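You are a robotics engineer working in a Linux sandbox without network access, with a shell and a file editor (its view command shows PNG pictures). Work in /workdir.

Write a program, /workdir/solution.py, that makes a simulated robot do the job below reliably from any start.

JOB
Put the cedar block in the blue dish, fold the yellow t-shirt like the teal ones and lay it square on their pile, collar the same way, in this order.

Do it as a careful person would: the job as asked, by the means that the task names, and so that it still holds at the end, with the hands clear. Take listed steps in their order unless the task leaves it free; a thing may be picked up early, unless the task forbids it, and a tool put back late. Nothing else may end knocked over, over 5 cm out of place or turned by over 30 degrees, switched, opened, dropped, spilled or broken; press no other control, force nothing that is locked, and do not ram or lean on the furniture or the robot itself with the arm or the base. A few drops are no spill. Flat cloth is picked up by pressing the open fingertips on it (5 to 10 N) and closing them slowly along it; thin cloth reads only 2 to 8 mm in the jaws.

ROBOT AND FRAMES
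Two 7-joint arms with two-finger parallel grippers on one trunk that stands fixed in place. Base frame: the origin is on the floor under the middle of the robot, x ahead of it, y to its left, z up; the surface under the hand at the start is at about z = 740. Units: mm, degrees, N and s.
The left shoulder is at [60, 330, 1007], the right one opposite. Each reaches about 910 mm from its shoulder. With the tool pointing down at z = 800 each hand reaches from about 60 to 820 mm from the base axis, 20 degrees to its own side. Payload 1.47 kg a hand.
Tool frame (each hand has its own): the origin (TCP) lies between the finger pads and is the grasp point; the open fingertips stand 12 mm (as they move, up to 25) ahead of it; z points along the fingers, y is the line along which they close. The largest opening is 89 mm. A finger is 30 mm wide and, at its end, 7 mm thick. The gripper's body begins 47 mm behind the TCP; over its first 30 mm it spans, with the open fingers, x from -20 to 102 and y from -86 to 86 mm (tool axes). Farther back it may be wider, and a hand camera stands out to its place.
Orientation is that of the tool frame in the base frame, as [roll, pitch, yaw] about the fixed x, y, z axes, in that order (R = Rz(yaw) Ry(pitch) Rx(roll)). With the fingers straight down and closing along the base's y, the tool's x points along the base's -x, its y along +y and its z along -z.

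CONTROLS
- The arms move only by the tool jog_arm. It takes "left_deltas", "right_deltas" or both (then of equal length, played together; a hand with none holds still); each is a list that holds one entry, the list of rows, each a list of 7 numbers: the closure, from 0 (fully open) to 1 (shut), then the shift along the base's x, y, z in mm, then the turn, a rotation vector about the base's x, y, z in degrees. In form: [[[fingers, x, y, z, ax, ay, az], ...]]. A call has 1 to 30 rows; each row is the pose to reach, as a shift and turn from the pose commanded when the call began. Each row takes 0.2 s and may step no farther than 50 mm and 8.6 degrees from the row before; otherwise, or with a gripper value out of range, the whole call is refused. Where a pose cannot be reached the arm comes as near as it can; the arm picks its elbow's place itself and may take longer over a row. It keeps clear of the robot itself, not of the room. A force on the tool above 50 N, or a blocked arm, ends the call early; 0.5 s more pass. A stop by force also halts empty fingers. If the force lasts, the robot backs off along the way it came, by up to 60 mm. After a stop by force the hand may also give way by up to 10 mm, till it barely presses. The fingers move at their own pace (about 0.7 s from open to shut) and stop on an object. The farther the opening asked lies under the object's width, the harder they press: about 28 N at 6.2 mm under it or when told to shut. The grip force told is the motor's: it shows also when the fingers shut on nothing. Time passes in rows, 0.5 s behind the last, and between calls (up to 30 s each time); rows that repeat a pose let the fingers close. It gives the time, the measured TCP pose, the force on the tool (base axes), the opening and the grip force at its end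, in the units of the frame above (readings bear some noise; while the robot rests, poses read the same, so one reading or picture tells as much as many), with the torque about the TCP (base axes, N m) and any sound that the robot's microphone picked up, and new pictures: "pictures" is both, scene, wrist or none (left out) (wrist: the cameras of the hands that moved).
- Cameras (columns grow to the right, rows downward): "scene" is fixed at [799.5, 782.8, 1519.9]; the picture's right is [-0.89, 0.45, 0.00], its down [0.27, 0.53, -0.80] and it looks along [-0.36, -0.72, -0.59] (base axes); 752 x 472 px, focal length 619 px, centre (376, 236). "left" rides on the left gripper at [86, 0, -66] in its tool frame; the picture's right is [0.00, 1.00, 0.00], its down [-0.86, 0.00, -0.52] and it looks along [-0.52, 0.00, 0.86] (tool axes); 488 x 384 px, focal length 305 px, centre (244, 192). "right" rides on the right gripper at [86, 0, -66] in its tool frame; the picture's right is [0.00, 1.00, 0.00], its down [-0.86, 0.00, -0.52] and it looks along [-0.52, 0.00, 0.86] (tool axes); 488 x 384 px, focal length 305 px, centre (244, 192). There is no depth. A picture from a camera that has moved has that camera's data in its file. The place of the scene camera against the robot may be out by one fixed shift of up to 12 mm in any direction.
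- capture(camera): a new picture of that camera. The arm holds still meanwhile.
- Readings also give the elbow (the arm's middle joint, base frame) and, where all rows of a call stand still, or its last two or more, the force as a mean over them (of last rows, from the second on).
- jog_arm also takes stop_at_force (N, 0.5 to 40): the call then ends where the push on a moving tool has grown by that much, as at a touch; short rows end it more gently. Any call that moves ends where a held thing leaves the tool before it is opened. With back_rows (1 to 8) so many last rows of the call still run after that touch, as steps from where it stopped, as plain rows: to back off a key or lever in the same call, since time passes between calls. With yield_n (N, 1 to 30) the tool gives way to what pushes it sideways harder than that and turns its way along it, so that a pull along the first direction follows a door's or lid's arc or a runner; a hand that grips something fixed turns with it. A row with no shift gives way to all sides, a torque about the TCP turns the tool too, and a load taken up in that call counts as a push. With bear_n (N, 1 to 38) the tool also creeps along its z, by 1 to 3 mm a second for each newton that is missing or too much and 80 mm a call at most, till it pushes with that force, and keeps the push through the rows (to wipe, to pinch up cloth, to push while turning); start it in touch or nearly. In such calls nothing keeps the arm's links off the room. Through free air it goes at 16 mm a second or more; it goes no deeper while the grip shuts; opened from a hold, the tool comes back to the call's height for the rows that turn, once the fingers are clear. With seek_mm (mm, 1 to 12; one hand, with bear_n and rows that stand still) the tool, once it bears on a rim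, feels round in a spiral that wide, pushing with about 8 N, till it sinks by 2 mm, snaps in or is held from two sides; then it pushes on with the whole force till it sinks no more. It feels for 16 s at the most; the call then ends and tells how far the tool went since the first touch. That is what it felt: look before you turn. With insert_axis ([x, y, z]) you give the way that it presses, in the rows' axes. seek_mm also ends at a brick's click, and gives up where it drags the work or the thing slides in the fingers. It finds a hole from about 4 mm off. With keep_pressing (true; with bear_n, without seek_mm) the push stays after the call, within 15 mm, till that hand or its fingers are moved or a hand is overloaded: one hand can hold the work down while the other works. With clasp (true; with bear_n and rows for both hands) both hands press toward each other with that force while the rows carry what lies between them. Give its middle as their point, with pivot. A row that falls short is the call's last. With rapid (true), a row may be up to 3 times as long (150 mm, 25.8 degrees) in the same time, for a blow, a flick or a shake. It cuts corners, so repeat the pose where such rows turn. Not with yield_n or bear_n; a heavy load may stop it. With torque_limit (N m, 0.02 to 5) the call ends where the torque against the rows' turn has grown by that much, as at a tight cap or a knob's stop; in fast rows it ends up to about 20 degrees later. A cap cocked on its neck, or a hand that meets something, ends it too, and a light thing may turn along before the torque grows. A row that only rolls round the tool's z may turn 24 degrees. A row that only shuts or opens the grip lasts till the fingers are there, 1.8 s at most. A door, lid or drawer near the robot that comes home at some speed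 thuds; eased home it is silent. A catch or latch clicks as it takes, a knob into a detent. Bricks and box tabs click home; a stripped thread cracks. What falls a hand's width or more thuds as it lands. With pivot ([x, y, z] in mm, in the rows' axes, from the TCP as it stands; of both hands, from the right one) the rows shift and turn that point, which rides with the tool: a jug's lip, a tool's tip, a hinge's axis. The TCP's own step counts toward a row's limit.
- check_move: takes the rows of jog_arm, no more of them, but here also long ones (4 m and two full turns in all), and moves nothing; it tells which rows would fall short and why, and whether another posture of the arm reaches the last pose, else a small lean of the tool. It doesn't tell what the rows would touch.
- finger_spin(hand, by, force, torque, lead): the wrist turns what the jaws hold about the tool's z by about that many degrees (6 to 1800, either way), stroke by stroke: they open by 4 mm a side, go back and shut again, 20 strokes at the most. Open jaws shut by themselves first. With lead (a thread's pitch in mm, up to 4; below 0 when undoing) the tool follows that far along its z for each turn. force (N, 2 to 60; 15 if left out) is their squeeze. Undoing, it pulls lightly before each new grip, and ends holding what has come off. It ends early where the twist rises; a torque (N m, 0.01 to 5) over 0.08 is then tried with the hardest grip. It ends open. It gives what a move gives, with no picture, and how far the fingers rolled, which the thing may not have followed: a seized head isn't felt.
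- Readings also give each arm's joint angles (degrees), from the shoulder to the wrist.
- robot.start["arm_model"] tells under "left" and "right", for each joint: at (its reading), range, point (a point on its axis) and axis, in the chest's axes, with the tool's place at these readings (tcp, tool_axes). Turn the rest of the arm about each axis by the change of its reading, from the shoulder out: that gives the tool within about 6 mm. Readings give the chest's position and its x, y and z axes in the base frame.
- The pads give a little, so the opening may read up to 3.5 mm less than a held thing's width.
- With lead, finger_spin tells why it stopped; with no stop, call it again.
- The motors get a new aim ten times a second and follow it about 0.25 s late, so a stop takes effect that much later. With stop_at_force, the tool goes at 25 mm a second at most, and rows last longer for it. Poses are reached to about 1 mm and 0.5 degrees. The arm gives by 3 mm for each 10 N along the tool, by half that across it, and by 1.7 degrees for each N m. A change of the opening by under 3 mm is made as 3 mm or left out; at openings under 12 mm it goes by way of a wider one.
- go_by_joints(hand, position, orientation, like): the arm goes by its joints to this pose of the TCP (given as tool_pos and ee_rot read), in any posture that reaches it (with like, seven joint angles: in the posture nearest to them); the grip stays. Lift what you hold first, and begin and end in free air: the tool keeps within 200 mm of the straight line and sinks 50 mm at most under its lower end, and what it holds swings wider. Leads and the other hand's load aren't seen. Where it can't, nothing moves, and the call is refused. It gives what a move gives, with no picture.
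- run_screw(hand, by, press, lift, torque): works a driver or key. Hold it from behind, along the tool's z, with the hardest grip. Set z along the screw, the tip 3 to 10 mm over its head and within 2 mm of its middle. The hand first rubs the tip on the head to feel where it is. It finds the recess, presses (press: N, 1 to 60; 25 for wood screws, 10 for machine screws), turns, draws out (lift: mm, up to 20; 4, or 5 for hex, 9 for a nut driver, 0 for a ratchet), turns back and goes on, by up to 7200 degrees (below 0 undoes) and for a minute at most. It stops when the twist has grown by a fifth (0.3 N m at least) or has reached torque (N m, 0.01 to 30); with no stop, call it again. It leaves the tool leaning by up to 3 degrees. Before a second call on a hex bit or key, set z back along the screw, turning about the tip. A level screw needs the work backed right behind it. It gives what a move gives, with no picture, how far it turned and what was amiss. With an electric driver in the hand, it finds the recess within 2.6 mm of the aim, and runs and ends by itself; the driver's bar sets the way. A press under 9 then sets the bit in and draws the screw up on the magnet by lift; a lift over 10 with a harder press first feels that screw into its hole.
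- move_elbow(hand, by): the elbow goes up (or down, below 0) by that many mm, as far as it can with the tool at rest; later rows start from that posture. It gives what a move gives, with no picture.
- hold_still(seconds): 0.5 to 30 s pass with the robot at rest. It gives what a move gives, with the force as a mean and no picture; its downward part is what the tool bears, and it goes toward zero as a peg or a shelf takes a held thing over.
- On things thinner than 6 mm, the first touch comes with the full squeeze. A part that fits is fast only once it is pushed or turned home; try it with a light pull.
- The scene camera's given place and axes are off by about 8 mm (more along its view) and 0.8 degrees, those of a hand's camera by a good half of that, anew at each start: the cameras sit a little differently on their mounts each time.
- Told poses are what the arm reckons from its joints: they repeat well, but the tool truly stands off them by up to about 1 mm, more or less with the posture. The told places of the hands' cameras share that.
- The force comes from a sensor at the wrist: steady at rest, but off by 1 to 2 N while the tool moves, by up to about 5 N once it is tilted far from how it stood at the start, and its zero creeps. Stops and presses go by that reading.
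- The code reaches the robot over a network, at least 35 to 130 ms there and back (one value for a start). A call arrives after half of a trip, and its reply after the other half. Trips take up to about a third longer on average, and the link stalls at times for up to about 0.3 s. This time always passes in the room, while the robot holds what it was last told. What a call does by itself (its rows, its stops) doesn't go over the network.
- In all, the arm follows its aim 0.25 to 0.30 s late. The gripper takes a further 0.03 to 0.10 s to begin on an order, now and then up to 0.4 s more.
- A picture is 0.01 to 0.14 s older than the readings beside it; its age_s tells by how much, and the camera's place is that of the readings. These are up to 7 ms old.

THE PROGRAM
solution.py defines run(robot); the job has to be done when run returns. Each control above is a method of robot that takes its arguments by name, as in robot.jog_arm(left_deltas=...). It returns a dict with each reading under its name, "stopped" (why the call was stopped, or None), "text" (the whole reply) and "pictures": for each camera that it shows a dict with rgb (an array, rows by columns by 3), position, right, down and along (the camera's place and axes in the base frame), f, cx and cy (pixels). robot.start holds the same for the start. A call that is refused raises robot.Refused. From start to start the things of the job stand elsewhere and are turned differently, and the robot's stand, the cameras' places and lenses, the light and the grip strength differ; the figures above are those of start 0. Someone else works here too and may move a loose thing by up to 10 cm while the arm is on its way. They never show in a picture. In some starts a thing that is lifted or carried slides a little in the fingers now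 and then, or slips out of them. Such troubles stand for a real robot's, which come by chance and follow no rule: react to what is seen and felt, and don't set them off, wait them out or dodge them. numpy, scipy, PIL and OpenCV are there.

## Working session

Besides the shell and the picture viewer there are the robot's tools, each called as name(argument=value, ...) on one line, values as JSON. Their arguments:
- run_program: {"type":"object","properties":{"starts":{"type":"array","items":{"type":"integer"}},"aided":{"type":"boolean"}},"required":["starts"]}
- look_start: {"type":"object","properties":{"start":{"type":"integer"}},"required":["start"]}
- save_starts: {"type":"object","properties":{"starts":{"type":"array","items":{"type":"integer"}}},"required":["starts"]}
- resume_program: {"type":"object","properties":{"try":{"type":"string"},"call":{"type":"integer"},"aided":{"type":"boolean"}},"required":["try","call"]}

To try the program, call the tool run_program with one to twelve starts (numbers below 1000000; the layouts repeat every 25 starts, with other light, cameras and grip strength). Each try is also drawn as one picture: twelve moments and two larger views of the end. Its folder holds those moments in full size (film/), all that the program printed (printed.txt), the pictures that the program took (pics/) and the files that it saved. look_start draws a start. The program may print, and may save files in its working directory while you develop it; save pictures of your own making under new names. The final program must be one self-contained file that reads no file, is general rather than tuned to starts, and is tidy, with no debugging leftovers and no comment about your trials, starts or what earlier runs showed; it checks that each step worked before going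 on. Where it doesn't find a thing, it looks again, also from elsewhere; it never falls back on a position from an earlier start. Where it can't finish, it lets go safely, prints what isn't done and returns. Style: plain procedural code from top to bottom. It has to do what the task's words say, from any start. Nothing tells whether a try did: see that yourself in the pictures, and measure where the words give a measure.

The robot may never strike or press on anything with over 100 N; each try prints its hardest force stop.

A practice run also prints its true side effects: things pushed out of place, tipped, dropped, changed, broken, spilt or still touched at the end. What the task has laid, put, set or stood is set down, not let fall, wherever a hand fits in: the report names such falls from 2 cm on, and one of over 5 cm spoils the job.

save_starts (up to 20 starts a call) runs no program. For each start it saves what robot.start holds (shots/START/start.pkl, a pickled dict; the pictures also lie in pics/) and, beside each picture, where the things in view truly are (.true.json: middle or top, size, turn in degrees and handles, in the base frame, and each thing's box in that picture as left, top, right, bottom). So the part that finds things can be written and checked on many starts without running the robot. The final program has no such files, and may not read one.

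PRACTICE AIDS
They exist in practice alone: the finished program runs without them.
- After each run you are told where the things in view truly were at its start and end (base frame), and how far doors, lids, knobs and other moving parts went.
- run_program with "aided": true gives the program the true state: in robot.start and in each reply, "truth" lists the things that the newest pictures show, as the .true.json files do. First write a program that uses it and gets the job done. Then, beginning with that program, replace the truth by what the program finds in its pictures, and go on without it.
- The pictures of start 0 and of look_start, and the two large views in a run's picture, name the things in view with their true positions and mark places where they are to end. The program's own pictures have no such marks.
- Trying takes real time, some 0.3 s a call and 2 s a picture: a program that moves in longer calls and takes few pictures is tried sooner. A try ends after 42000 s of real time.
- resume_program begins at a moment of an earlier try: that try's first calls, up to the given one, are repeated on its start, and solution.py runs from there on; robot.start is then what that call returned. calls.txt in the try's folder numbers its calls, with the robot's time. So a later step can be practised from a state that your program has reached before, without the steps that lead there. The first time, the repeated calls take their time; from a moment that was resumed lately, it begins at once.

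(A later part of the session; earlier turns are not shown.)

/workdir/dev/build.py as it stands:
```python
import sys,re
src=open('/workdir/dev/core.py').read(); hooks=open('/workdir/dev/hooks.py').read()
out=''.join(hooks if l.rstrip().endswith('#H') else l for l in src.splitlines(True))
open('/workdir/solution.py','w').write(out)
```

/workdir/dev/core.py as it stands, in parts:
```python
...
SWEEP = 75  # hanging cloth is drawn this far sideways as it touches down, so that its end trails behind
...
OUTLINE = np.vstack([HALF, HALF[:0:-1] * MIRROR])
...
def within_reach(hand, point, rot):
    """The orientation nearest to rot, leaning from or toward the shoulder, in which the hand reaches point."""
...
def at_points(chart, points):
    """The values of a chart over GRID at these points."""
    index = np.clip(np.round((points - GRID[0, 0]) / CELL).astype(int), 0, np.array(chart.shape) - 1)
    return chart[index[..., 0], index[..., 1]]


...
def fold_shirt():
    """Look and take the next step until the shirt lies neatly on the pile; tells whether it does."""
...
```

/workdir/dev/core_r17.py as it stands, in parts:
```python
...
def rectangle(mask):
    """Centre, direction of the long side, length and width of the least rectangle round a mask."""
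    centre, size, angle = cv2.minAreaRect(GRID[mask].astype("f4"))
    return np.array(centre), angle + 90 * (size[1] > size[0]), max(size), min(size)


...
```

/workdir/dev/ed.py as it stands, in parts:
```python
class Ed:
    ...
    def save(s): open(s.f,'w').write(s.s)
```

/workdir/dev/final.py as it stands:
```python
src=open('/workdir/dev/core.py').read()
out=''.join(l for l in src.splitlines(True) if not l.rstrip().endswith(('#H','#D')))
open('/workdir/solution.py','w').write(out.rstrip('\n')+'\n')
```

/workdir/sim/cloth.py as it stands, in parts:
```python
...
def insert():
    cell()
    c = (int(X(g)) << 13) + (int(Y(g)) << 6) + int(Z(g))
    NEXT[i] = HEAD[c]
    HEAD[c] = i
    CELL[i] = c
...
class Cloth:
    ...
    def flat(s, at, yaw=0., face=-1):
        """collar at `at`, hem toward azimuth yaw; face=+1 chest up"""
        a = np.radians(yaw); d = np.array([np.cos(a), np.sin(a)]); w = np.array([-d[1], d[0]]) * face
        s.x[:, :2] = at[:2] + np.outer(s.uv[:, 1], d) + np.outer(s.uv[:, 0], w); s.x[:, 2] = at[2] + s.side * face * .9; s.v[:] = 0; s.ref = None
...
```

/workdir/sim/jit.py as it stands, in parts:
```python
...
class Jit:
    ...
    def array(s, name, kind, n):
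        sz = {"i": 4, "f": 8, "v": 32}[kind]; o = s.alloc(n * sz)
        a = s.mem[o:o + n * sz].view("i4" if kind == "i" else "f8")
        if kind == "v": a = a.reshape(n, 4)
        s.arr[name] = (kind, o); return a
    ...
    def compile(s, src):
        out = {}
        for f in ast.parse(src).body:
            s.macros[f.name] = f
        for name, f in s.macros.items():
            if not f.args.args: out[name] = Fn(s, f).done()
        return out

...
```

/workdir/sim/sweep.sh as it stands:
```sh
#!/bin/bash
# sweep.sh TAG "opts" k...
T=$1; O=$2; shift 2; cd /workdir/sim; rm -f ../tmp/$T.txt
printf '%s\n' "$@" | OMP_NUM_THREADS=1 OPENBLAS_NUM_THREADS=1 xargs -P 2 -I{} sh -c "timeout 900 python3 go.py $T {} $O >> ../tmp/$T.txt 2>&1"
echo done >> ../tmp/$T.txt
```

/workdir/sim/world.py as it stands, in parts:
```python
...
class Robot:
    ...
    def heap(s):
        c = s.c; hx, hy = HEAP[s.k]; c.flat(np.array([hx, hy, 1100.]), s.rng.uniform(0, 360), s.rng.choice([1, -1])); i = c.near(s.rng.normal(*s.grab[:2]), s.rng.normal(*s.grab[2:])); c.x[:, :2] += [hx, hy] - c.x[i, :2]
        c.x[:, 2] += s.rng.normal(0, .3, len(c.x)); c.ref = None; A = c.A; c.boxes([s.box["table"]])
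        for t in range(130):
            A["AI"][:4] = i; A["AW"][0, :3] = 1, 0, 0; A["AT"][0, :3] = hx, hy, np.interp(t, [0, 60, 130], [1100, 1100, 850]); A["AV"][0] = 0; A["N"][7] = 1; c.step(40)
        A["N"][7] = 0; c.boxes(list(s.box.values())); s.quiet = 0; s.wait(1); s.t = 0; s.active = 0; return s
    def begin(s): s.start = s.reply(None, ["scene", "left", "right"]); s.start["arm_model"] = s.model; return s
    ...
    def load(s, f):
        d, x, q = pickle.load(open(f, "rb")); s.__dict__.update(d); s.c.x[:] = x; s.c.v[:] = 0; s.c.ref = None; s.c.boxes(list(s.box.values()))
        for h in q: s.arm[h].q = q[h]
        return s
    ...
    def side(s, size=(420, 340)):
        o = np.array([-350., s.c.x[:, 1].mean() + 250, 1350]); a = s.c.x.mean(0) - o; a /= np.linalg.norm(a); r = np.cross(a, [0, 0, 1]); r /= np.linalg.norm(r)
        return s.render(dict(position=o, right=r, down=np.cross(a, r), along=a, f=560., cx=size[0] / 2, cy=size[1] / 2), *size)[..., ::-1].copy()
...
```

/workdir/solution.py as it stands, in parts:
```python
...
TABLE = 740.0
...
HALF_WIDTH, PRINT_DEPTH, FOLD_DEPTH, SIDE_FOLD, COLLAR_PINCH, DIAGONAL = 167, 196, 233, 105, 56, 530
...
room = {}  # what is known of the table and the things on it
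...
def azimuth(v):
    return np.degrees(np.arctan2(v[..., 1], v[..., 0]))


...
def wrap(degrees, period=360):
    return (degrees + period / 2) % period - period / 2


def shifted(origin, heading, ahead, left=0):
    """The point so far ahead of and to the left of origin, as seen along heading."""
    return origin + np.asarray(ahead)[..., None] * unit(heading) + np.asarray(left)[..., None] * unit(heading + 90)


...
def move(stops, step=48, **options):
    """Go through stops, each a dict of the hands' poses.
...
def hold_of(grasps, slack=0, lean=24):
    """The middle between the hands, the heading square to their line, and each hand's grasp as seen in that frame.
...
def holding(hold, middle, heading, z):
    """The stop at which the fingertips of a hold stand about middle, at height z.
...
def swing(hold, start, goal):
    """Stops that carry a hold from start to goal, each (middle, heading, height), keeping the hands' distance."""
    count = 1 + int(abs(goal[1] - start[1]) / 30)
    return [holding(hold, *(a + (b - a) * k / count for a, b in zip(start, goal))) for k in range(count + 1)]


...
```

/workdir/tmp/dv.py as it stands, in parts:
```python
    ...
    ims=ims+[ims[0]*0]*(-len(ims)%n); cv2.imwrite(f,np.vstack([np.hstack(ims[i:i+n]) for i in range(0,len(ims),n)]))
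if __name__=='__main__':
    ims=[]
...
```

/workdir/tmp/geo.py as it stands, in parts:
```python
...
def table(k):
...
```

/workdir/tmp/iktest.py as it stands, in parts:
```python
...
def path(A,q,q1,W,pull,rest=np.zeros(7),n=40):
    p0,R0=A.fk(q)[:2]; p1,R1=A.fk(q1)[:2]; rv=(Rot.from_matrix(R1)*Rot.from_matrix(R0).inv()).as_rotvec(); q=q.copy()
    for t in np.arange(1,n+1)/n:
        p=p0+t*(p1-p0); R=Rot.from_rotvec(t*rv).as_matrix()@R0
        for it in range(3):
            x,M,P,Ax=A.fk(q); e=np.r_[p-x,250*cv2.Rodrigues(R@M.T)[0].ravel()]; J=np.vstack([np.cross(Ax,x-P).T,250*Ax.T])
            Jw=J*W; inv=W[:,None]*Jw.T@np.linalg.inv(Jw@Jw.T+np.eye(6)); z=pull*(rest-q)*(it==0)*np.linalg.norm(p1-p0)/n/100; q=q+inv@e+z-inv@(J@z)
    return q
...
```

View /workdir/tmp/a.png

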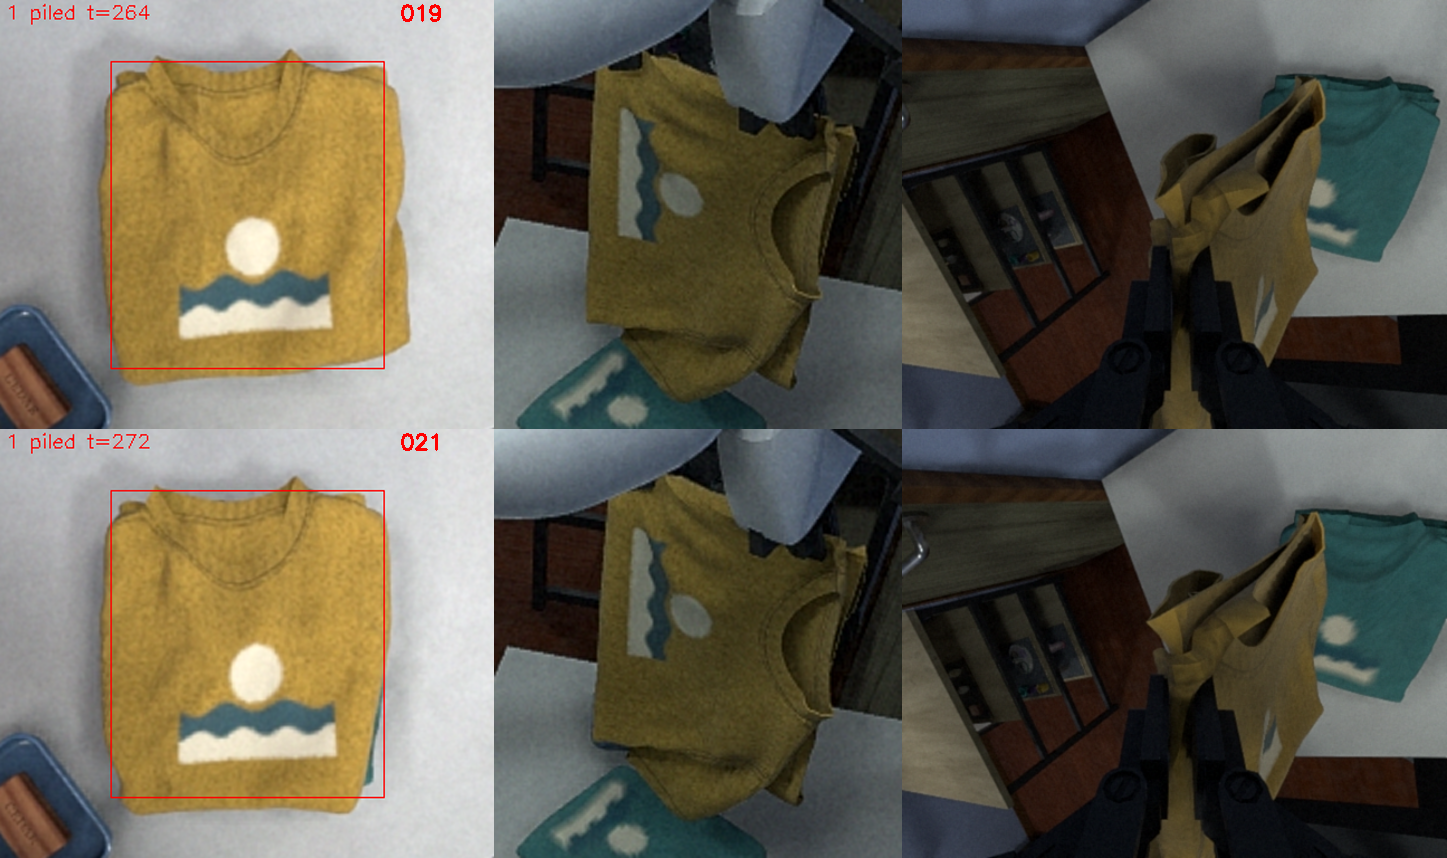

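```bash
cd /workdir && cat dev/ed.py && cat > tmp/e18.py <<'E'
import sys; sys.path.insert(0,'/workdir/dev')
from ed import Ed
e=Ed()
e('''# The hands' way over the pile that folds both sides of the shirt under: offset toward the held side, and height.
DRAPE = [(25, 370), (25, 350), (-141, 193), (-141, 183), (-25, 95), (51, 40), (89, 14)]
''','''# The hands' way over the pile that folds both sides of the shirt under: offset toward the held side, and the heights
# at the collar and at the fold. The collar end, heavy with the sleeves, starts higher so that the cloth hangs flat.
DRAPE = [(35, 388, 362), (35, 368, 342), (-131, 197, 191), (-131, 183, 183), (-25, 95, 95), (51, 40, 40), (89, 14, 14)]
''')
e('''    spots_of puts a point of the pattern on the table. The first hand takes the collar end.
''','''    spots_of puts a point of the pattern on the table. The first hand takes the collar end, best on its own side.
    A way that has already given an untidy result costs more.
''')
e('''depths[0] - COLLAR_PINCH
        for hand, depth in zip(order, depths):
''','''depths[0] - COLLAR_PINCH
        cost = cost + 12 * (side * square > 0) + 12 * room["draped"].count((side, order[0]))
        for hand, depth in zip(order, depths):
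''')
e("for offset, height in DRAPE) / 3","for offset, height, _ in DRAPE) / 3")
e('''            middle, held_heading, hold = hold_of(grasps, -2, lean)
            turned = held_heading + wrap(pile_heading - azimuth(spots[first] - spots[second]))
            way = [(shifted(centre, pile_heading, ahead, side * offset), turned, room["pile_top"] + height) for offset, height in DRAPE]
            return ([holding(hold, shifted(middle, inward, 15), held_heading, TABLE + 170)]
                    + swing(hold, (shifted(middle, inward, 45), held_heading, TABLE + 390), way[0]), [holding(hold, *stop) for stop in way[1:]])
''','''            middle, held_heading, hold = hold_of(grasps, -4, lean)
            turned = held_heading + wrap(pile_heading - azimuth(spots[first] - spots[second]))
            places = [shifted(centre, pile_heading, ahead, side * offset) for offset, _, _ in DRAPE]
            way = [holding(hold, place, turned, {first: room["pile_top"] + at_collar, second: room["pile_top"] + at_fold})
                   for place, (_, at_collar, at_fold) in zip(places, DRAPE)]
            carry = swing(hold, (shifted(middle, inward, 45), held_heading, TABLE + 390), (places[0], turned, room["pile_top"] + 370))
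            return [holding(hold, shifted(middle, inward, 15), held_heading, TABLE + 170), *carry, way[0]], way[1:]
''')
e("if move(lift + lift[-1:] * 4)","if move(lift + lift[-1:] * 3)")
e('''        room.update(shirt_y=centre[1], let_go_at={})
''','''        room.update(shirt_y=centre[1], let_go_at={}, draped=room["draped"] + [(side, first)])
''')
e("dish=np.array([500, 250]), let_go_at={})","dish=np.array([500, 250]), let_go_at={}, draped=[])")
e.save()
E
python3 tmp/e18.py && python3 dev/final.py && awk 'length>135{print FNR": "length": "$0}' solution.py
```

```text
class Ed:
    def __init__(s,f='/workdir/dev/core.py'): s.f=f; s.s=open(f).read()
    def __call__(s,a,b):
        assert s.s.count(a)==1,(a,s.s.count(a)); s.s=s.s.replace(a,b)
    def func(s,name,new):
        import re
        m=re.search(r'^def %s\(.*?(?=^\S|\Z)'%name,s.s,re.S|re.M)
        i=m.start(); m2=re.compile(r'^\S',re.M).search(s.s,s.s.index('\n',i)+1); j=m2.start() if m2 else len(s.s)
        s.s=s.s[:i]+(new.strip('\n')+'\n\n\n' if new else '')+s.s[j:]
    def save(s): open(s.f,'w').write(s.s)
36: 141: RIM = np.vstack([np.linspace(p, q, 1 + int(np.hypot(*(p - q)) / 30), endpoint=False) for p, q in zip(OUTLINE, np.roll(OUTLINE, -1, axis=0))])
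184: 142:         rows += [{h: (last[h][0] + s * (row[h][0] - last[h][0]), Rot.from_rotvec(s * (row[h][1] * last[h][1].inv()).as_rotvec()) * last[h][1],
233: 141:         move([{h: (np.array([*at[:2], min(at[2], room["pile_top"] + 70)]), rot, gap) for h, (at, rot, gap) in zip(laden, map(pose, laden))}])
256: 146:         note(arms["robot"].go_by_joints(hand=hand, position=place.tolist(), orientation=[180, -10, bearing], like=[bearing, 10, 0, 95, 0, 80, 0]))
601: 144:     return (cost + (np.maximum(0, length(xy - SHOULDER[hand][:2]) - 790) / 12) ** 2 + np.clip(50 - at_points(room["free"], xy), 0, 45) ** 2 / 20
689: 145:         hold[hand] = dict(left=left - np.sign(left) * slack / 2, yaw=g["yaw"] - heading, tilt=min(g["tilt"], 35) * away, tip=g["tip"], lean=lean)
741: 153:                     cost = cost + np.clip(45 - at_points(room["from_pile"], xy), 0, 45) / 2 + np.maximum(0, 25 - at_points(room["inside"], xy)) ** 2 / 40
769: 141:                   for ahead, height in ((run, drop + 8), (run - SWEEP, drop - 40), (slope, slope - 20), (slope / 2, slope / 2 - 15), (0, 0))]
827: 149:         plans = plan_lays(held, depth, least_run or depth + 10, body, lambda spot: following(lambda point: spot(*hanging(point, left[2], right[2]))),
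830: 143:         ways += [dict(cost=awkward / 2 + plan[0], name=name, picks=order, span=span, stretch=stretch, drop=depth, plan=plan) for plan in plans]
1263: 138:     shoulders = [(pinch_cost("right", *pick[:2]), pick) for (name, _), pick in picks.items() if name == "shoulder" and not stale(pick[0])]
1304: 138:     checks = {"the shirt does not lie neatly folded on the pile": fold_shirt(), "the block is no longer in the dish": put_block_in_dish()}
```

```bash
cd /workdir && cat > tmp/e19.py <<'E'
import sys; sys.path.insert(0,'/workdir/dev')
from ed import Ed
e=Ed()
e("endpoint=False) for p, q in zip(OUTLINE, np.roll(OUTLINE, -1, axis=0))])","endpoint=False)\n                 for p, q in zip(OUTLINE, np.roll(OUTLINE, -1, axis=0))])")
e('''        rows += [{h: (last[h][0] + s * (row[h][0] - last[h][0]), Rot.from_rotvec(s * (row[h][1] * last[h][1].inv()).as_rotvec()) * last[h][1],
                      row[h][2]) for h in goal} for s in np.arange(1, parts + 1) / parts]
''','''        rows += [{h: blend(last[h], row[h], share) for h in goal} for share in np.arange(1, parts + 1) / parts]
''')
e('''        (at, rot, _), (to, end_rot, gap) = start[hand], goal[hand]
        place = at + t * (to - at)
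        return place, within_reach(hand, place, Rot.from_rotvec(t * (end_rot * rot.inv()).as_rotvec()) * rot), gap
''','''        place, rot, gap = blend(start[hand], goal[hand], t)
        return place, within_reach(hand, place, rot), gap
''')
e('''def between(start, goal, step):
''','''def blend(start, goal, share):
    """The pose at this share of the way from start to goal, with the goal's opening."""
    (at, rot, _), (to, end_rot, gap) = start, goal
    return at + share * (to - at), Rot.from_rotvec(share * (end_rot * rot.inv()).as_rotvec()) * rot, gap


def between(start, goal, step):
''')
e('''room["pile_top"] + 70)]), rot, gap) for h, (at''','''room["pile_top"] + 70)]), rot, gap)\n               for h, (at''')
e('''orientation=[180, -10, bearing], like=''','''orientation=[180, -10, bearing],\n                                        like=''')
e('''790) / 12) ** 2 + np.clip(50''','''790) / 12) ** 2\n            + np.clip(50''')
e('''tilt=min(g["tilt"], 35) * away, tip=''','''tilt=min(g["tilt"], 35) * away,\n                          tip=''')
e('''                    cost = cost + np.clip(45 - at_points(room["from_pile"], xy), 0, 45) / 2 + np.maximum(0, 25 - at_points(room["inside"], xy)) ** 2 / 40
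''','''                    cost = (cost + np.clip(45 - at_points(room["from_pile"], xy), 0, 45) / 2
                            + np.maximum(0, 25 - at_points(room["inside"], xy)) ** 2 / 40)
''')
e('''    return lift, [holding(hold, shifted(finish, heading, sense * ahead), turn, {h: max(low[h], TABLE + height) for h in hold})
                  for ahead, height in ((run, drop + 8), (run - SWEEP, drop - 40), (slope, slope - 20), (slope / 2, slope / 2 - 15), (0, 0))]
''','''    way = ((run, drop + 8), (run - SWEEP, drop - 40), (slope, slope - 20), (slope / 2, slope / 2 - 15), (0, 0))
    return lift, [holding(hold, shifted(finish, heading, sense * ahead), turn, {h: max(low[h], TABLE + height) for h in hold})
                  for ahead, height in way]
''')
e('''depth + 10, body, lambda spot''','''depth + 10, body,\n                          lambda spot''')
e('''drop=depth, plan=plan) for plan in plans]''','''drop=depth, plan=plan)\n                 for plan in plans]''')
e('''pick) for (name, _), pick in picks.items() if name''','''pick) for (name, _), pick in picks.items()\n                 if name''')
e('''fold_shirt(), "the block''','''fold_shirt(),\n              "the block''')
e.save()
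E
python3 tmp/e19.py && cp dev/core.py dev/core_r22.py && python3 dev/build.py && cat sim/go.py | head -50; (timeout 420 sim/sweep.sh z22 "MOST_STEPS=9" 3:1 12:2 5:3 13:4; cat tmp/z22.txt | cut -c1-260)
```

```text
"""go.py tag k[:seed] ... : run dev/core.py in the local simulator"""
import sys, os, glob, time, traceback
sys.path.insert(0,'/workdir/sim'); from world import *
def true(rb):
    pc,pa=np.array(rb.box['pile'][0][:2]),np.radians(rb.box['pile'][1]); q=(rb.c.x[:,:2]-pc)@np.array([[np.cos(pa),-np.sin(pa)],[np.sin(pa),np.cos(pa)]])
    return 'TRUE',np.int_([q[:,0].min(),q[:,0].max(),q[:,1].min(),q[:,1].max(),rb.c.x[:,2].min(),rb.c.x[:,2].max()]).tolist(),np.int_(q[rb.c.near(0,12)]).tolist(),np.int_(q[rb.c.near(0,185)]).tolist()
tag=sys.argv[1]; src=open('/workdir/dev/core.py').read(); opts=[a for a in sys.argv[2:] if '=' in a]
for a in sys.argv[2:]:
    if '=' in a: continue
    k,seed=(list(map(int,a.split(':')))+[0])[:2]; d=f'/workdir/tmp/{tag}/{k}_{seed}'; os.makedirs(d,exist_ok=True); os.chdir(d)
    for f in glob.glob('*'): os.remove(f)
    t0=time.time(); rb=Robot(k,seed,verbose=False,lb=[22,25,18][seed%3]); rb.film=None; g={}; exec(compile(src,'core.py','exec'),g)
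    g['FOLD_DEPTH']=243; g['WAIST'][0]=243; g['DRAPE'][:]=[(22, 370), (22, 340), (-146, 165), (-146, 155), (-28, 82), (47, 35), (82, 14)]
    g["thickness"]=(lambda f: lambda s: min(f(s),40))(g["thickness"])
    for o in opts: exec(o,g,None) if not o.startswith('rb.') else exec(o)
    rb.warn=lambda m,rb=rb,g=g: (m.split(':')[0] not in rb.warned[-2:]) and (rb.warned.append(m.split(':')[0]),g['log']('!!',m))
    if g.get('START'):
        F=rb.F; py=PILE[k%25][1]; yc=py-(370 if py>-200 else 330); fl=True
        rb.c.flat(np.array([F+(490 if fl else 60) if F<370 and py>-200 else F+(330 if fl else 60),yc,744.]),180 if fl else 0,1 if fl else -1); rb.quiet=0; rb.wait(1); rb.block=[np.array([*rb.box['dish'][0][:2],754.]),rb.box['dish'][1]]; rb.begin()
        g['resumed']=lambda s,g=g: (g['room'].update(laid_along=0,let_go_at={}),['flat'])[1]
    else: rb.heap().begin()
    g['log']('camerr',{h:e[0].round(1) for h,e in rb.camerr.items()})
    try: g['run'](rb)
    except Exception: traceback.print_exc()
    L=open('log.txt').read().splitlines(); st=[l for l in L if '=====' in l]
    print(a,'t',round(rb.t),'active',round(rb.active),'real',round(time.time()-t0),st and st[-1].split('area')[0][12:],[l[6:] for l in L if 'on pile' in l],true(rb),sorted(set(rb.warned)),flush=True)
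    fs=sorted(glob.glob('v*.png'))
    cv2.imwrite('v99.png',cv2.resize(rb.top(np.array(rb.box['pile'][0][:2]),f=1.8),(380,330)))
    if fs: sheet([cv2.imread(f) for f in fs]+[cv2.resize(rb.top(np.array(rb.box['pile'][0][:2]),f=1.8),(380,330))],5,'all.png')
Traceback (most recent call last):
  File "/workdir/sim/go.py", line 23, in <module>
    try: g['run'](rb)
         ~~~~~~~~^^^^
  File "core.py", line 1363, in run
  File "core.py", line 1352, in do_job
  File "core.py", line 1327, in fold_shirt
  File "core.py", line 1295, in next_step
  File "core.py", line 1137, in halving_hangs
  File "core.py", line 857, in hangs
  File "core.py", line 775, in plan_lays
  File "core.py", line 858, in <lambda>
  File "core.py", line 1122, in drape_cost
  File "core.py", line 1111, in drape_ways
  File "core.py", line 1113, in <genexpr>
ValueError: not enough values to unpack (expected 3, got 2)
3:1 t 159 active 48 real 73 5 ['heap', 'strand', 'diagonal', 'shoulder', 'hem']  [] ('TRUE', [-154, 294, -598, -107, 740, 768], [29, -112], [65, -286]) []
Not done: the shirt does not lie neatly folded on the pile.
12:2 t 326 active 120 real 171 9 ['heap', 'strand', 'diagonal', 'shoulder', 'strand', 'diagonal', 'hem', 'strand', 'diagonal']  [] ('TRUE', [-287, -60, -326, -28, 741, 773], [-95, -247], [-172, -243]) []
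Not done: the shirt does not lie neatly folded on the pile.
5:3 t 299 active 114 real 144 9 ['heap', 'strand', 'strand', 'diagonal', 'shoulder', 'shoulder', 'shoulder', 'strand', 'diagonal']  [] ('TRUE', [-102, 299, -564, -111, 730, 778], [-20, -518], [104, -394]) ['hands close']
Traceback (most recent call last):
  File "/workdir/sim/go.py", line 23, in <module>
    try: g['run'](rb)
         ~~~~~~~~^^^^
  File "core.py", line 1363, in run
  File "core.py", line 1352, in do_job
  File "core.py", line 1327, in fold_shirt
  File "core.py", line 1295, in next_step
  File "core.py", line 1137, in halving_hangs
  File "core.py", line 857, in hangs
  File "core.py", line 775, in plan_lays
  File "core.py", line 858, in <lambda>
  File "core.py", line 1122, in drape_cost
  File "core.py", line 1111, in drape_ways
  File "core.py", line 1113, in <genexpr>
ValueError: not enough values to unpack (expected 3, got 2)
13:4 t 244 active 85 real 109 8 ['heap', 'strand', 'diagonal', 'hem', 'strand', 'diagonal', 'shoulder', 'shoulder']  [] ('TRUE', [-105, 314, -510, -125, 741, 808], [139, -137], [133, -212]) ['right near wall']
done
```

```bash
cd /workdir && sed -i "s/g\['DRAPE'\]\[:\]=.*/g['DRAPE'][:]=[(22,388,362),(22,358,332),(-146,169,163),(-146,155,155),(-28,82,82),(47,35,35),(82,14,14)]/" sim/go.py && (timeout 400 sim/sweep.sh z22 "MOST_STEPS=14" 3:1 13:4; cat tmp/z22.txt | cut -c1-600); grep -h "drape way" tmp/z22/*/log.txt; python3 dev/final.py; python3 -m pyflakes solution.py 2>&1 | head; python3 -c "import ast;ast.parse(open('solution.py').read())"; grep -n "log(\|#D\|#H\|open(\|imwrite\|pickle" solution.py; awk 'length>135' solution.py | wc -l; wc -l solution.py
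```

```text
The block is in the dish and the shirt lies folded on the pile.
13:4 t 307 active 107 real 149 10 packet  ["on pile off [-6.  9. -4.  7.] out [7. 2. 8. 1.] [-71.   9.  -3.] {'turn': 0.29, 'coll': 0.18, 'edge': 0.4, 'size': 0.81, 'stic': 0.52, 'gaps': 0.0, 'pile': 0.36, 'lump': 0.75, 'crea': 0.0}"] ('TRUE', [-119, 126, -112, 119, 780, 816], [115, 5], [-60, 11]) ['right near wall']
The block is in the dish and the shirt lies folded on the pile.
3:1 t 392 active 140 real 183 14 packet  ["on pile off [-8.  8. -1. 14.] out [12.  3.  9.  1.] [-64. -10.   3.] {'turn': 0.25, 'coll': 0.04, 'edge': 0.63, 'size': 1.16, 'stic': 0.6, 'gaps': 0.0, 'pile': 0.26, 'lump': 0.75, 'crea': 0.0}", "on pile off [-9.  3.  6.  4.] out [4. 3. 6. 8.] [-71.  13.   1.] {'turn': 0.11, 'coll': 0.53, 'edge': 0.4, 'size': 0.36, 'stic': 0.52, 'gaps': 0.0, 'pile': 0.54, 'lump': 0.75, 'crea': 0.0}"] ('TRUE', [-124, 124, -115, 113, 776, 813], [117, 12], [-59, 12]) []
done
276.5 drape way 4 -1 ['right', 'left'] [ 56. 220.]
189.4 drape way 12 1 ['left', 'right'] [ 56. 226.]
362.0 drape way 23 -1 ['right', 'left'] [ 74. 225.]
python3.13: No module named pyflakes
1189:        charts = [np.log(top_view([shot], room["pile_top"] + height, grid)[..., 2] + .05) for shot in shots]
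1205:        lines |= cv2.filter2D(np.log(view[..., 2] + .02), -1, (groove - groove.mean()) / groove[groove > 0].sum()) > .05
0
1333 solution.py
```

```bash
cd /workdir && cat > sim/fin.py <<'E'
import sys, os, time
sys.path.insert(0,'/workdir/sim'); from world import *
k,seed=map(int,sys.argv[1].split(':')); os.makedirs('/workdir/tmp/fin',exist_ok=True); os.chdir('/workdir/tmp/fin')
rb=Robot(k,seed,verbose=False,lb=[22,25,18][seed%3]); rb.film=None; g={}; exec(compile(open('/workdir/solution.py').read(),'solution.py','exec'),g)
g['FOLD_DEPTH']=243; g['WAIST'][0]=243; g['DRAPE'][:]=[(22,388,362),(22,358,332),(-146,169,163),(-146,155,155),(-28,82,82),(47,35,35),(82,14,14)]
g["thickness"]=(lambda f: lambda s: min(f(s),40))(g["thickness"]); g['MOST_STEPS']=14
rb.warn=lambda m: None
rb.heap().begin(); g['run'](rb); print(k,seed,round(rb.t),g['room']['draped'])
E
cd sim && (OMP_NUM_THREADS=1 timeout 400 python3 fin.py 13:4 & OMP_NUM_THREADS=1 timeout 400 python3 fin.py 3:1; wait); cd ..; python3 - <<'E'
import ast,builtins
t=ast.parse(open('solution.py').read())
defined={n.id for n in ast.walk(t) if isinstance(n,ast.Name) and isinstance(n.ctx,ast.Store)}|{n.name for n in ast.walk(t) if isinstance(n,(ast.FunctionDef,ast.ExceptHandler))}|{a.arg for n in ast.walk(t) if isinstance(n,ast.arguments) for a in n.args+[x for x in (n.vararg,n.kwarg) if x]}|{'np','cv2','ndi','Rot'}|set(dir(builtins))
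used={n.id for n in ast.walk(t) if isinstance(n,ast.Name) and isinstance(n.ctx,ast.Load)}
print('undefined',used-defined,'unused',{d for d in defined-used-set(dir(builtins)) if d})
E
cp solution.py dev/final_r22.py
```

```text
The block is in the dish and the shirt lies folded on the pile.
13 4 306 [(-1, 'right')]
Not done: the shirt does not lie neatly folded on the pile.
3 1 416 [(1, 'left'), (-1, 'right')]
undefined set() unused {'_'}
```

run_program(starts=[128,129,130,131,132,133,134,135,136,137,138,139], aided=false)

```text
start 128: the program ran to its end; ended at 243 s after 90 calls; force stops 0; side effects: none; picture: runs/022_start128/film.png
truly, at the start (base frame, mm): cedar block middle [597.0, 60.0, 791.0], turned -103.0 degrees; blue dish top [519.0, 282.0, 744.0], turned 86.0 degrees; yellow t-shirt middle [700.0, -471.0, 775.0], its own corners (two of the hem, then the upper outer ends) [[723.0, -393.0, 742.0], [723.0, -471.0, 741.0], [600.0, -464.0, 741.0], [785.0, -429.0, 743.0]], the middle of its top edge [628.0, -549.0, 742.0], 17% lying open; folded teal t-shirt middle [591.0, 59.0, 771.0], turned -114.0 degrees; folded teal t-shirt middle [601.0, 64.0, 750.0], turned -117.0 degrees; blue dish middle [519.0, 282.0, 749.0], turned 176.0 degrees
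truly, at the end (base frame, mm): cedar block middle [524.0, 280.0, 754.0], turned 175.0 degrees; blue dish top [519.0, 282.0, 744.0], turned 86.0 degrees; yellow t-shirt middle [595.0, 57.0, 794.0], its own corners (two of the hem, then the upper outer ends) [[718.0, 41.0, 773.0], [680.0, -27.0, 792.0], [616.0, 84.0, 799.0], [627.0, 46.0, 785.0]], the middle of its top edge [695.0, 10.0, 791.0], 30% lying open
The block is in the dish and the shirt lies folded on the pile.

start 129: the program ran to its end; ended at 1339 s after 468 calls; force stops 3, the hardest at 63 N; side effects: none; picture: runs/022_start129/film.png
truly, at the start (base frame, mm): cedar block middle [580.0, -235.0, 791.0], turned -47.0 degrees; blue dish top [538.0, 18.0, 744.0], turned 113.0 degrees; yellow t-shirt middle [674.0, -701.0, 775.0], its own corners (two of the hem, then the upper outer ends) [[680.0, -620.0, 742.0], [697.0, -697.0, 741.0], [575.0, -715.0, 741.0], [748.0, -642.0, 743.0]], the middle of its top edge [620.0, -792.0, 742.0], 17% lying open; blue dish middle [538.0, 18.0, 749.0], turned -157.0 degrees; folded teal t-shirt middle [577.0, -240.0, 771.0], turned -57.0 degrees; folded teal t-shirt middle [582.0, -231.0, 750.0], turned -60.0 degrees
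truly, at the end (base frame, mm): cedar block middle [541.0, 20.0, 754.0], turned 23.0 degrees; blue dish top [538.0, 18.0, 744.0], turned 113.0 degrees; yellow t-shirt middle [525.0, -264.0, 799.0], its own corners (two of the hem, then the upper outer ends) [[501.0, -379.0, 778.0], [446.0, -299.0, 783.0], [549.0, -178.0, 788.0], [563.0, -214.0, 799.0]], the middle of its top edge [589.0, -124.0, 782.0], 26% lying open
Not done: the shirt does not lie neatly folded on the pile.

start 130: the program ran to its end; ended at 214 s after 80 calls; force stops 0; side effects: none; picture: runs/022_start130/film.png
truly, at the start (base frame, mm): cedar block middle [483.0, 155.0, 791.0], turned -101.0 degrees; blue dish top [425.0, 376.0, 744.0], turned 79.0 degrees; yellow t-shirt middle [591.0, -368.0, 775.0], its own corners (two of the hem, then the upper outer ends) [[616.0, -292.0, 742.0], [614.0, -370.0, 741.0], [491.0, -357.0, 741.0], [677.0, -330.0, 743.0]], the middle of its top edge [515.0, -443.0, 742.0], 17% lying open; folded teal t-shirt middle [477.0, 154.0, 771.0], turned -112.0 degrees; folded teal t-shirt middle [487.0, 158.0, 750.0], turned -114.0 degrees; blue dish middle [425.0, 376.0, 749.0], turned 169.0 degrees
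truly, at the end (base frame, mm): cedar block middle [433.0, 373.0, 754.0], turned 168.0 degrees; blue dish top [425.0, 376.0, 744.0], turned 79.0 degrees; yellow t-shirt middle [479.0, 158.0, 793.0], its own corners (two of the hem, then the upper outer ends) [[594.0, 161.0, 783.0], [567.0, 99.0, 783.0], [499.0, 185.0, 794.0], [535.0, 114.0, 782.0]], the middle of its top edge [593.0, 106.0, 778.0], 29% lying open
The block is in the dish and the shirt lies folded on the pile.

start 131: the program ran to its end; ended at 226 s after 81 calls; force stops 0; side effects: none; picture: runs/022_start131/film.png
truly, at the start (base frame, mm): cedar block middle [594.0, 212.0, 791.0], turned -79.0 degrees; blue dish top [579.0, 479.0, 744.0], turned 117.0 degrees; yellow t-shirt middle [688.0, -166.0, 775.0], its own corners (two of the hem, then the upper outer ends) [[695.0, -86.0, 742.0], [711.0, -162.0, 741.0], [589.0, -179.0, 741.0], [763.0, -108.0, 743.0]], the middle of its top edge [632.0, -256.0, 742.0], 17% lying open; folded teal t-shirt middle [588.0, 209.0, 771.0], turned -90.0 degrees; folded teal t-shirt middle [597.0, 213.0, 750.0], turned -92.0 degrees; blue dish middle [579.0, 479.0, 749.0], turned -153.0 degrees
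truly, at the end (base frame, mm): cedar block middle [580.0, 481.0, 754.0], turned -153.0 degrees; blue dish top [579.0, 479.0, 744.0], turned 117.0 degrees; yellow t-shirt middle [588.0, 212.0, 793.0], its own corners (two of the hem, then the upper outer ends) [[696.0, 266.0, 789.0], [708.0, 177.0, 782.0], [655.0, 235.0, 782.0], [599.0, 185.0, 798.0]], the middle of its top edge [709.0, 215.0, 783.0], 28% lying open
The block is in the dish and the shirt lies folded on the pile.

start 132: the program ran to its end; ended at 802 s after 291 calls; force stops 0; side effects: none; picture: runs/022_start132/film.png
truly, at the start (base frame, mm): cedar block middle [586.0, -138.0, 791.0], turned -53.0 degrees; blue dish top [411.0, 169.0, 744.0], turned 94.0 degrees; yellow t-shirt middle [621.0, -540.0, 775.0], its own corners (two of the hem, then the upper outer ends) [[624.0, -460.0, 742.0], [643.0, -536.0, 741.0], [522.0, -557.0, 741.0], [693.0, -480.0, 743.0]], the middle of its top edge [569.0, -633.0, 742.0], 17% lying open; folded teal t-shirt middle [582.0, -143.0, 771.0], turned -64.0 degrees; folded teal t-shirt middle [589.0, -134.0, 750.0], turned -67.0 degrees; blue dish middle [411.0, 169.0, 749.0], turned -176.0 degrees
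truly, at the end (base frame, mm): cedar block middle [412.0, 166.0, 754.0], turned 3.0 degrees; blue dish top [411.0, 169.0, 744.0], turned 94.0 degrees; yellow t-shirt middle [581.0, -142.0, 795.0], its own corners (two of the hem, then the upper outer ends) [[676.0, -51.0, 777.0], [713.0, -148.0, 783.0], [599.0, -111.0, 782.0], [615.0, -163.0, 793.0]], the middle of its top edge [678.0, -96.0, 787.0], 29% lying open
The block is in the dish and the shirt lies folded on the pile.

start 133: the program ran to its end; ended at 274 s after 102 calls; force stops 0; side effects: none; picture: runs/022_start133/film.png
truly, at the start (base frame, mm): cedar block middle [564.0, 0.0, 791.0], turned -84.0 degrees; blue dish top [510.0, 228.0, 744.0], turned 69.0 degrees; yellow t-shirt middle [696.0, -486.0, 775.0], its own corners (two of the hem, then the upper outer ends) [[673.0, -408.0, 742.0], [716.0, -474.0, 741.0], [608.0, -534.0, 741.0], [745.0, -404.0, 743.0]], the middle of its top edge [677.0, -590.0, 742.0], 17% lying open; folded teal t-shirt middle [558.0, -3.0, 771.0], turned -94.0 degrees; folded teal t-shirt middle [568.0, -4.0, 750.0], turned -97.0 degrees; blue dish middle [510.0, 228.0, 749.0], turned 159.0 degrees
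truly, at the end (base frame, mm): cedar block middle [513.0, 226.0, 754.0], turned -21.0 degrees; blue dish top [510.0, 228.0, 744.0], turned 69.0 degrees; yellow t-shirt middle [558.0, 0.0, 793.0], its own corners (two of the hem, then the upper outer ends) [[678.0, 37.0, 781.0], [615.0, -42.0, 794.0], [568.0, 25.0, 795.0], [624.0, -34.0, 782.0]], the middle of its top edge [686.0, -9.0, 771.0], 29% lying open
The block is in the dish and the shirt lies folded on the pile.

start 134: the program ran to its end; ended at 240 s after 88 calls; force stops 0; side effects: none; picture: runs/022_start134/film.png
truly, at the start (base frame, mm): cedar block middle [551.0, 85.0, 791.0], turned -84.0 degrees; blue dish top [648.0, 281.0, 744.0], turned 93.0 degrees; yellow t-shirt middle [635.0, -459.0, 775.0], its own corners (two of the hem, then the upper outer ends) [[614.0, -381.0, 742.0], [655.0, -448.0, 741.0], [545.0, -504.0, 741.0], [686.0, -379.0, 743.0]], the middle of its top edge [613.0, -563.0, 742.0], 17% lying open; folded teal t-shirt middle [545.0, 83.0, 771.0], turned -95.0 degrees; folded teal t-shirt middle [554.0, 81.0, 750.0], turned -98.0 degrees
truly, at the end (base frame, mm): cedar block middle [654.0, 278.0, 754.0], turned 2.0 degrees; blue dish top [648.0, 281.0, 744.0], turned 93.0 degrees; yellow t-shirt middle [545.0, 84.0, 793.0], its own corners (two of the hem, then the upper outer ends) [[651.0, 91.0, 783.0], [656.0, 31.0, 783.0], [606.0, 96.0, 790.0], [547.0, 51.0, 793.0]], the middle of its top edge [662.0, 89.0, 787.0], 28% lying open
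The block is in the dish and the shirt lies folded on the pile.

start 135: the program ran to its end; ended at 240 s after 89 calls; force stops 0; side effects: none; picture: runs/022_start135/film.png
truly, at the start (base frame, mm): cedar block middle [567.0, 83.0, 791.0], turned -101.0 degrees; blue dish top [515.0, 319.0, 744.0], turned 101.0 degrees; yellow t-shirt middle [729.0, -373.0, 775.0], its own corners (two of the hem, then the upper outer ends) [[718.0, -293.0, 742.0], [750.0, -364.0, 741.0], [635.0, -409.0, 741.0], [789.0, -300.0, 743.0]], the middle of its top edge [695.0, -474.0, 742.0], 17% lying open; folded teal t-shirt middle [561.0, 83.0, 771.0], turned -112.0 degrees; folded teal t-shirt middle [571.0, 86.0, 750.0], turned -114.0 degrees; blue dish middle [515.0, 319.0, 749.0], turned -169.0 degrees
truly, at the end (base frame, mm): cedar block middle [518.0, 319.0, 754.0], turned -169.0 degrees; blue dish top [515.0, 319.0, 744.0], turned 101.0 degrees; yellow t-shirt middle [568.0, 85.0, 794.0], its own corners (two of the hem, then the upper outer ends) [[673.0, 67.0, 790.0], [656.0, -10.0, 780.0], [630.0, 79.0, 782.0], [551.0, 47.0, 797.0]], the middle of its top edge [677.0, 49.0, 791.0], 28% lying open
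The block is in the dish and the shirt lies folded on the pile.

start 136: the program ran to its end; ended at 494 s after 180 calls; force stops 0; side effects: none; picture: runs/022_start136/film.png
truly, at the start (base frame, mm): cedar block middle [602.0, 85.0, 791.0], turned -72.0 degrees; blue dish top [517.0, 384.0, 744.0], turned 84.0 degrees; yellow t-shirt middle [826.0, -330.0, 775.0], its own corners (two of the hem, then the upper outer ends) [[835.0, -250.0, 742.0], [849.0, -327.0, 741.0], [726.0, -340.0, 741.0], [902.0, -274.0, 743.0]], the middle of its top edge [768.0, -419.0, 742.0], 17% lying open; folded teal t-shirt middle [597.0, 81.0, 771.0], turned -82.0 degrees; folded teal t-shirt middle [609.0, 92.0, 750.0], turned -85.0 degrees; blue dish middle [517.0, 384.0, 749.0], turned 174.0 degrees
truly, at the end (base frame, mm): cedar block middle [517.0, 384.0, 754.0], turned -6.0 degrees; blue dish top [517.0, 384.0, 744.0], turned 84.0 degrees; yellow t-shirt middle [600.0, 86.0, 793.0], its own corners (two of the hem, then the upper outer ends) [[703.0, 206.0, 754.0], [656.0, 92.0, 789.0], [611.0, 120.0, 792.0], [675.0, 89.0, 782.0]], the middle of its top edge [720.0, 105.0, 779.0], 30% lying open
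The block is in the dish and the shirt lies folded on the pile.

start 137: the program ran to its end; ended at 1508 s after 497 calls; force stops 0; side effects: none; picture: runs/022_start137/film.png
truly, at the start (base frame, mm): cedar block middle [583.0, -326.0, 791.0], turned -103.0 degrees; blue dish top [391.0, -79.0, 744.0], turned 63.0 degrees; yellow t-shirt middle [565.0, -755.0, 775.0], its own corners (two of the hem, then the upper outer ends) [[586.0, -677.0, 742.0], [589.0, -755.0, 741.0], [465.0, -750.0, 741.0], [649.0, -710.0, 743.0]], the middle of its top edge [495.0, -834.0, 742.0], 17% lying open; blue dish middle [391.0, -79.0, 749.0], turned 153.0 degrees; folded teal t-shirt middle [576.0, -327.0, 771.0], turned -114.0 degrees; folded teal t-shirt middle [586.0, -322.0, 750.0], turned -117.0 degrees
truly, at the end (base frame, mm): cedar block middle [392.0, -83.0, 754.0], turned -27.0 degrees; blue dish top [391.0, -79.0, 744.0], turned 63.0 degrees; yellow t-shirt middle [343.0, -481.0, 757.0], its own corners (two of the hem, then the upper outer ends) [[431.0, -586.0, 779.0], [405.0, -691.0, 742.0], [346.0, -620.0, 741.0], [314.0, -260.0, 768.0]], the middle of its top edge [292.0, -448.0, 764.0], 28% lying open
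Not done: the shirt does not lie neatly folded on the pile.

start 138: the program ran to its end; ended at 366 s after 131 calls; force stops 0; side effects: none; picture: runs/022_start138/film.png
truly, at the start (base frame, mm): cedar block middle [506.0, 148.0, 791.0], turned -103.0 degrees; blue dish top [334.0, 418.0, 744.0], turned 126.0 degrees; yellow t-shirt middle [539.0, -323.0, 775.0], its own corners (two of the hem, then the upper outer ends) [[538.0, -242.0, 742.0], [561.0, -317.0, 741.0], [441.0, -346.0, 741.0], [608.0, -258.0, 743.0]], the middle of its top edge [492.0, -419.0, 742.0], 17% lying open; folded teal t-shirt middle [500.0, 148.0, 771.0], turned -114.0 degrees; folded teal t-shirt middle [510.0, 152.0, 750.0], turned -117.0 degrees; blue dish middle [334.0, 418.0, 749.0], turned -144.0 degrees
truly, at the end (base frame, mm): cedar block middle [341.0, 418.0, 754.0], turned -144.0 degrees; blue dish top [334.0, 418.0, 744.0], turned 126.0 degrees; yellow t-shirt middle [502.0, 150.0, 793.0], its own corners (two of the hem, then the upper outer ends) [[637.0, 156.0, 781.0], [584.0, 80.0, 783.0], [520.0, 175.0, 789.0], [550.0, 116.0, 782.0]], the middle of its top edge [619.0, 96.0, 784.0], 29% lying open
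The block is in the dish and the shirt lies folded on the pile.

start 139: the program ran to its end; ended at 554 s after 189 calls; force stops 0; side effects: none; picture: runs/022_start139/film.png
truly, at the start (base frame, mm): cedar block middle [527.0, 41.0, 791.0], turned -96.0 degrees; blue dish top [429.0, 268.0, 744.0], turned 71.0 degrees; yellow t-shirt middle [592.0, -444.0, 775.0], its own corners (two of the hem, then the upper outer ends) [[593.0, -363.0, 742.0], [614.0, -439.0, 741.0], [494.0, -464.0, 741.0], [662.0, -381.0, 743.0]], the middle of its top edge [543.0, -539.0, 742.0], 17% lying open; folded teal t-shirt middle [521.0, 40.0, 771.0], turned -107.0 degrees; folded teal t-shirt middle [531.0, 40.0, 750.0], turned -109.0 degrees; blue dish middle [429.0, 268.0, 749.0], turned 161.0 degrees
truly, at the end (base frame, mm): cedar block middle [437.0, 272.0, 754.0], turned -18.0 degrees; blue dish top [429.0, 268.0, 744.0], turned 71.0 degrees; yellow t-shirt middle [532.0, 47.0, 794.0], its own corners (two of the hem, then the upper outer ends) [[639.0, 21.0, 782.0], [627.0, -34.0, 781.0], [562.0, 63.0, 798.0], [566.0, 23.0, 782.0]], the middle of its top edge [653.0, 23.0, 792.0], 28% lying open
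The block is in the dish and the shirt lies folded on the pile.
```

```bash
cd /workdir && cmp solution.py dev/final_r22.py && echo same; ls runs/022_start128 runs/022_start128/pics | head -70; for s in $(seq 128 139); do echo $s $(ls runs/022_start$s/pics/*.png | wc -l) $(stat -c %y runs/022_start$s/calls.txt | cut -c12-19); done; cat runs/022_start128/pics/$(ls runs/022_start128/pics | grep json | tail -1)
```

```text
same
runs/022_start128:
calls.txt
film
film.png
pics
printed.txt
solution.py

runs/022_start128/pics:
000_left.json
000_left.png
000_right.json
000_right.png
000_scene.json
000_scene.png
004_left.json
004_left.png
004_right.json
004_right.png
005_left.json
005_left.png
005_right.json
005_right.png
006_left.json
006_left.png
006_right.json
006_right.png
008_left.json
008_left.png
008_right.json
008_right.png
012_left.json
012_left.png
020_left.json
020_left.png
026_left.json
026_left.png
026_right.json
026_right.png
027_left.json
027_left.png
027_right.json
027_right.png
029_left.json
029_left.png
029_right.json
029_right.png
042_left.json
042_left.png
042_right.json
042_right.png
055_left.json
055_left.png
055_right.json
055_right.png
069_left.json
069_left.png
069_right.json
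069_right.png
070_left.json
070_left.png
070_right.json
070_right.png
084_left.json
084_left.png
084_right.json
084_right.png
085_left.json
085_left.png
085_right.json
128 37 00:00:00
129 171 00:00:00
130 33 00:00:00
131 33 00:00:00
132 89 00:00:00
133 39 00:00:00
134 33 00:00:00
135 35 00:00:00
136 51 00:00:00
137 195 00:00:00
138 48 00:00:00
139 57 00:00:00
{"position": [429.1, -233.1, 1400.5], "right": [0.0, -1.0, -0.0009], "down": [-0.9986, 0.0, -0.0546], "along": [0.0546, 0.001, -0.9986], "f": 305.1, "cx": 244.0, "cy": 192.0, "age_s": 0.097}
```

```bash
cd /workdir && cat > tmp/q1.py <<'E'
import cv2,numpy as np,json,glob,os
# true centre and heading of the top teal shirt at the start
P={128:(591,59,-114),129:(577,-240,-57),130:(477,154,-112),131:(588,209,-90),132:(582,-143,-64),133:(558,-3,-94),134:(545,83,-95),135:(561,83,-112),136:(597,81,-82),137:(576,-327,-114),138:(500,148,-114),139:(521,40,-107)}
u=lambda d:np.array([np.cos(np.radians(d)),np.sin(np.radians(d))])
def shots(s):
    out=[]
    for f in sorted(glob.glob(f'runs/022_start{s}/pics/*_[lr]*.json')):
        j=json.load(open(f))
        if abs(j['position'][2]-1230)<6 and j['along'][2]<-.995: out.append((f,j))
    return out
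def ortho(s,f,j,z=796,k=1.4):
    c=np.array(P[s][:2]);h=P[s][2]+90
    a,l=np.meshgrid(np.arange(165,-165,-1/k),np.arange(170,-170,-1/k),indexing='ij')
    W=c+a[...,None]*u(h)+l[...,None]*u(h+90); ray=np.dstack([W,np.full(a.shape,z)])-j['position']
    U,V=((j[cc]-.5+j['f']*(ray@j[ax])/(ray@j['along'])).astype('f4') for cc,ax in(('cx','right'),('cy','down')))
    im=cv2.remap(cv2.imread(f[:-4]+'png'),U,V,cv2.INTER_CUBIC); im=np.clip(im*(200/np.percentile(im,90)),0,255).astype('u1')
    cv2.rectangle(im,(int(k*(170-107.5)),int(k*(165-122))),(int(k*(170+107.5)),int(k*(165+122))),(0,0,255),1)
    cv2.putText(im,'%d call %s'%(s,os.path.basename(f)[:3]),(4,18),0,.6,(0,0,255),2); return im
if __name__=='__main__':
    T=[];R=[]
    for s in P:
        S=shots(s)[::2]; print(s,[os.path.basename(f)[:3] for f,_ in S])
        if S: T.append(ortho(s,*S[-1])); R+=[ortho(s,*x) for x in S[:-1]]
    def sheet(T,n,f):
        T=T+[np.zeros_like(T[0])]*(-len(T)%n); cv2.imwrite(f,np.vstack([np.hstack(T[i:i+n]) for i in range(0,len(T),n)]))
    sheet(T,4,'tmp/a.png'); sheet(R,4,'tmp/b.png')
E
python3 tmp/q1.py
```

```text
128 ['114']
129 ['296', '526']
130 ['104']
131 ['105']
132 ['132', '340']
133 ['131']
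134 ['114']
135 ['114']
136 ['130', '220']
137 []
138 ['164']
139 ['151', '229']
```

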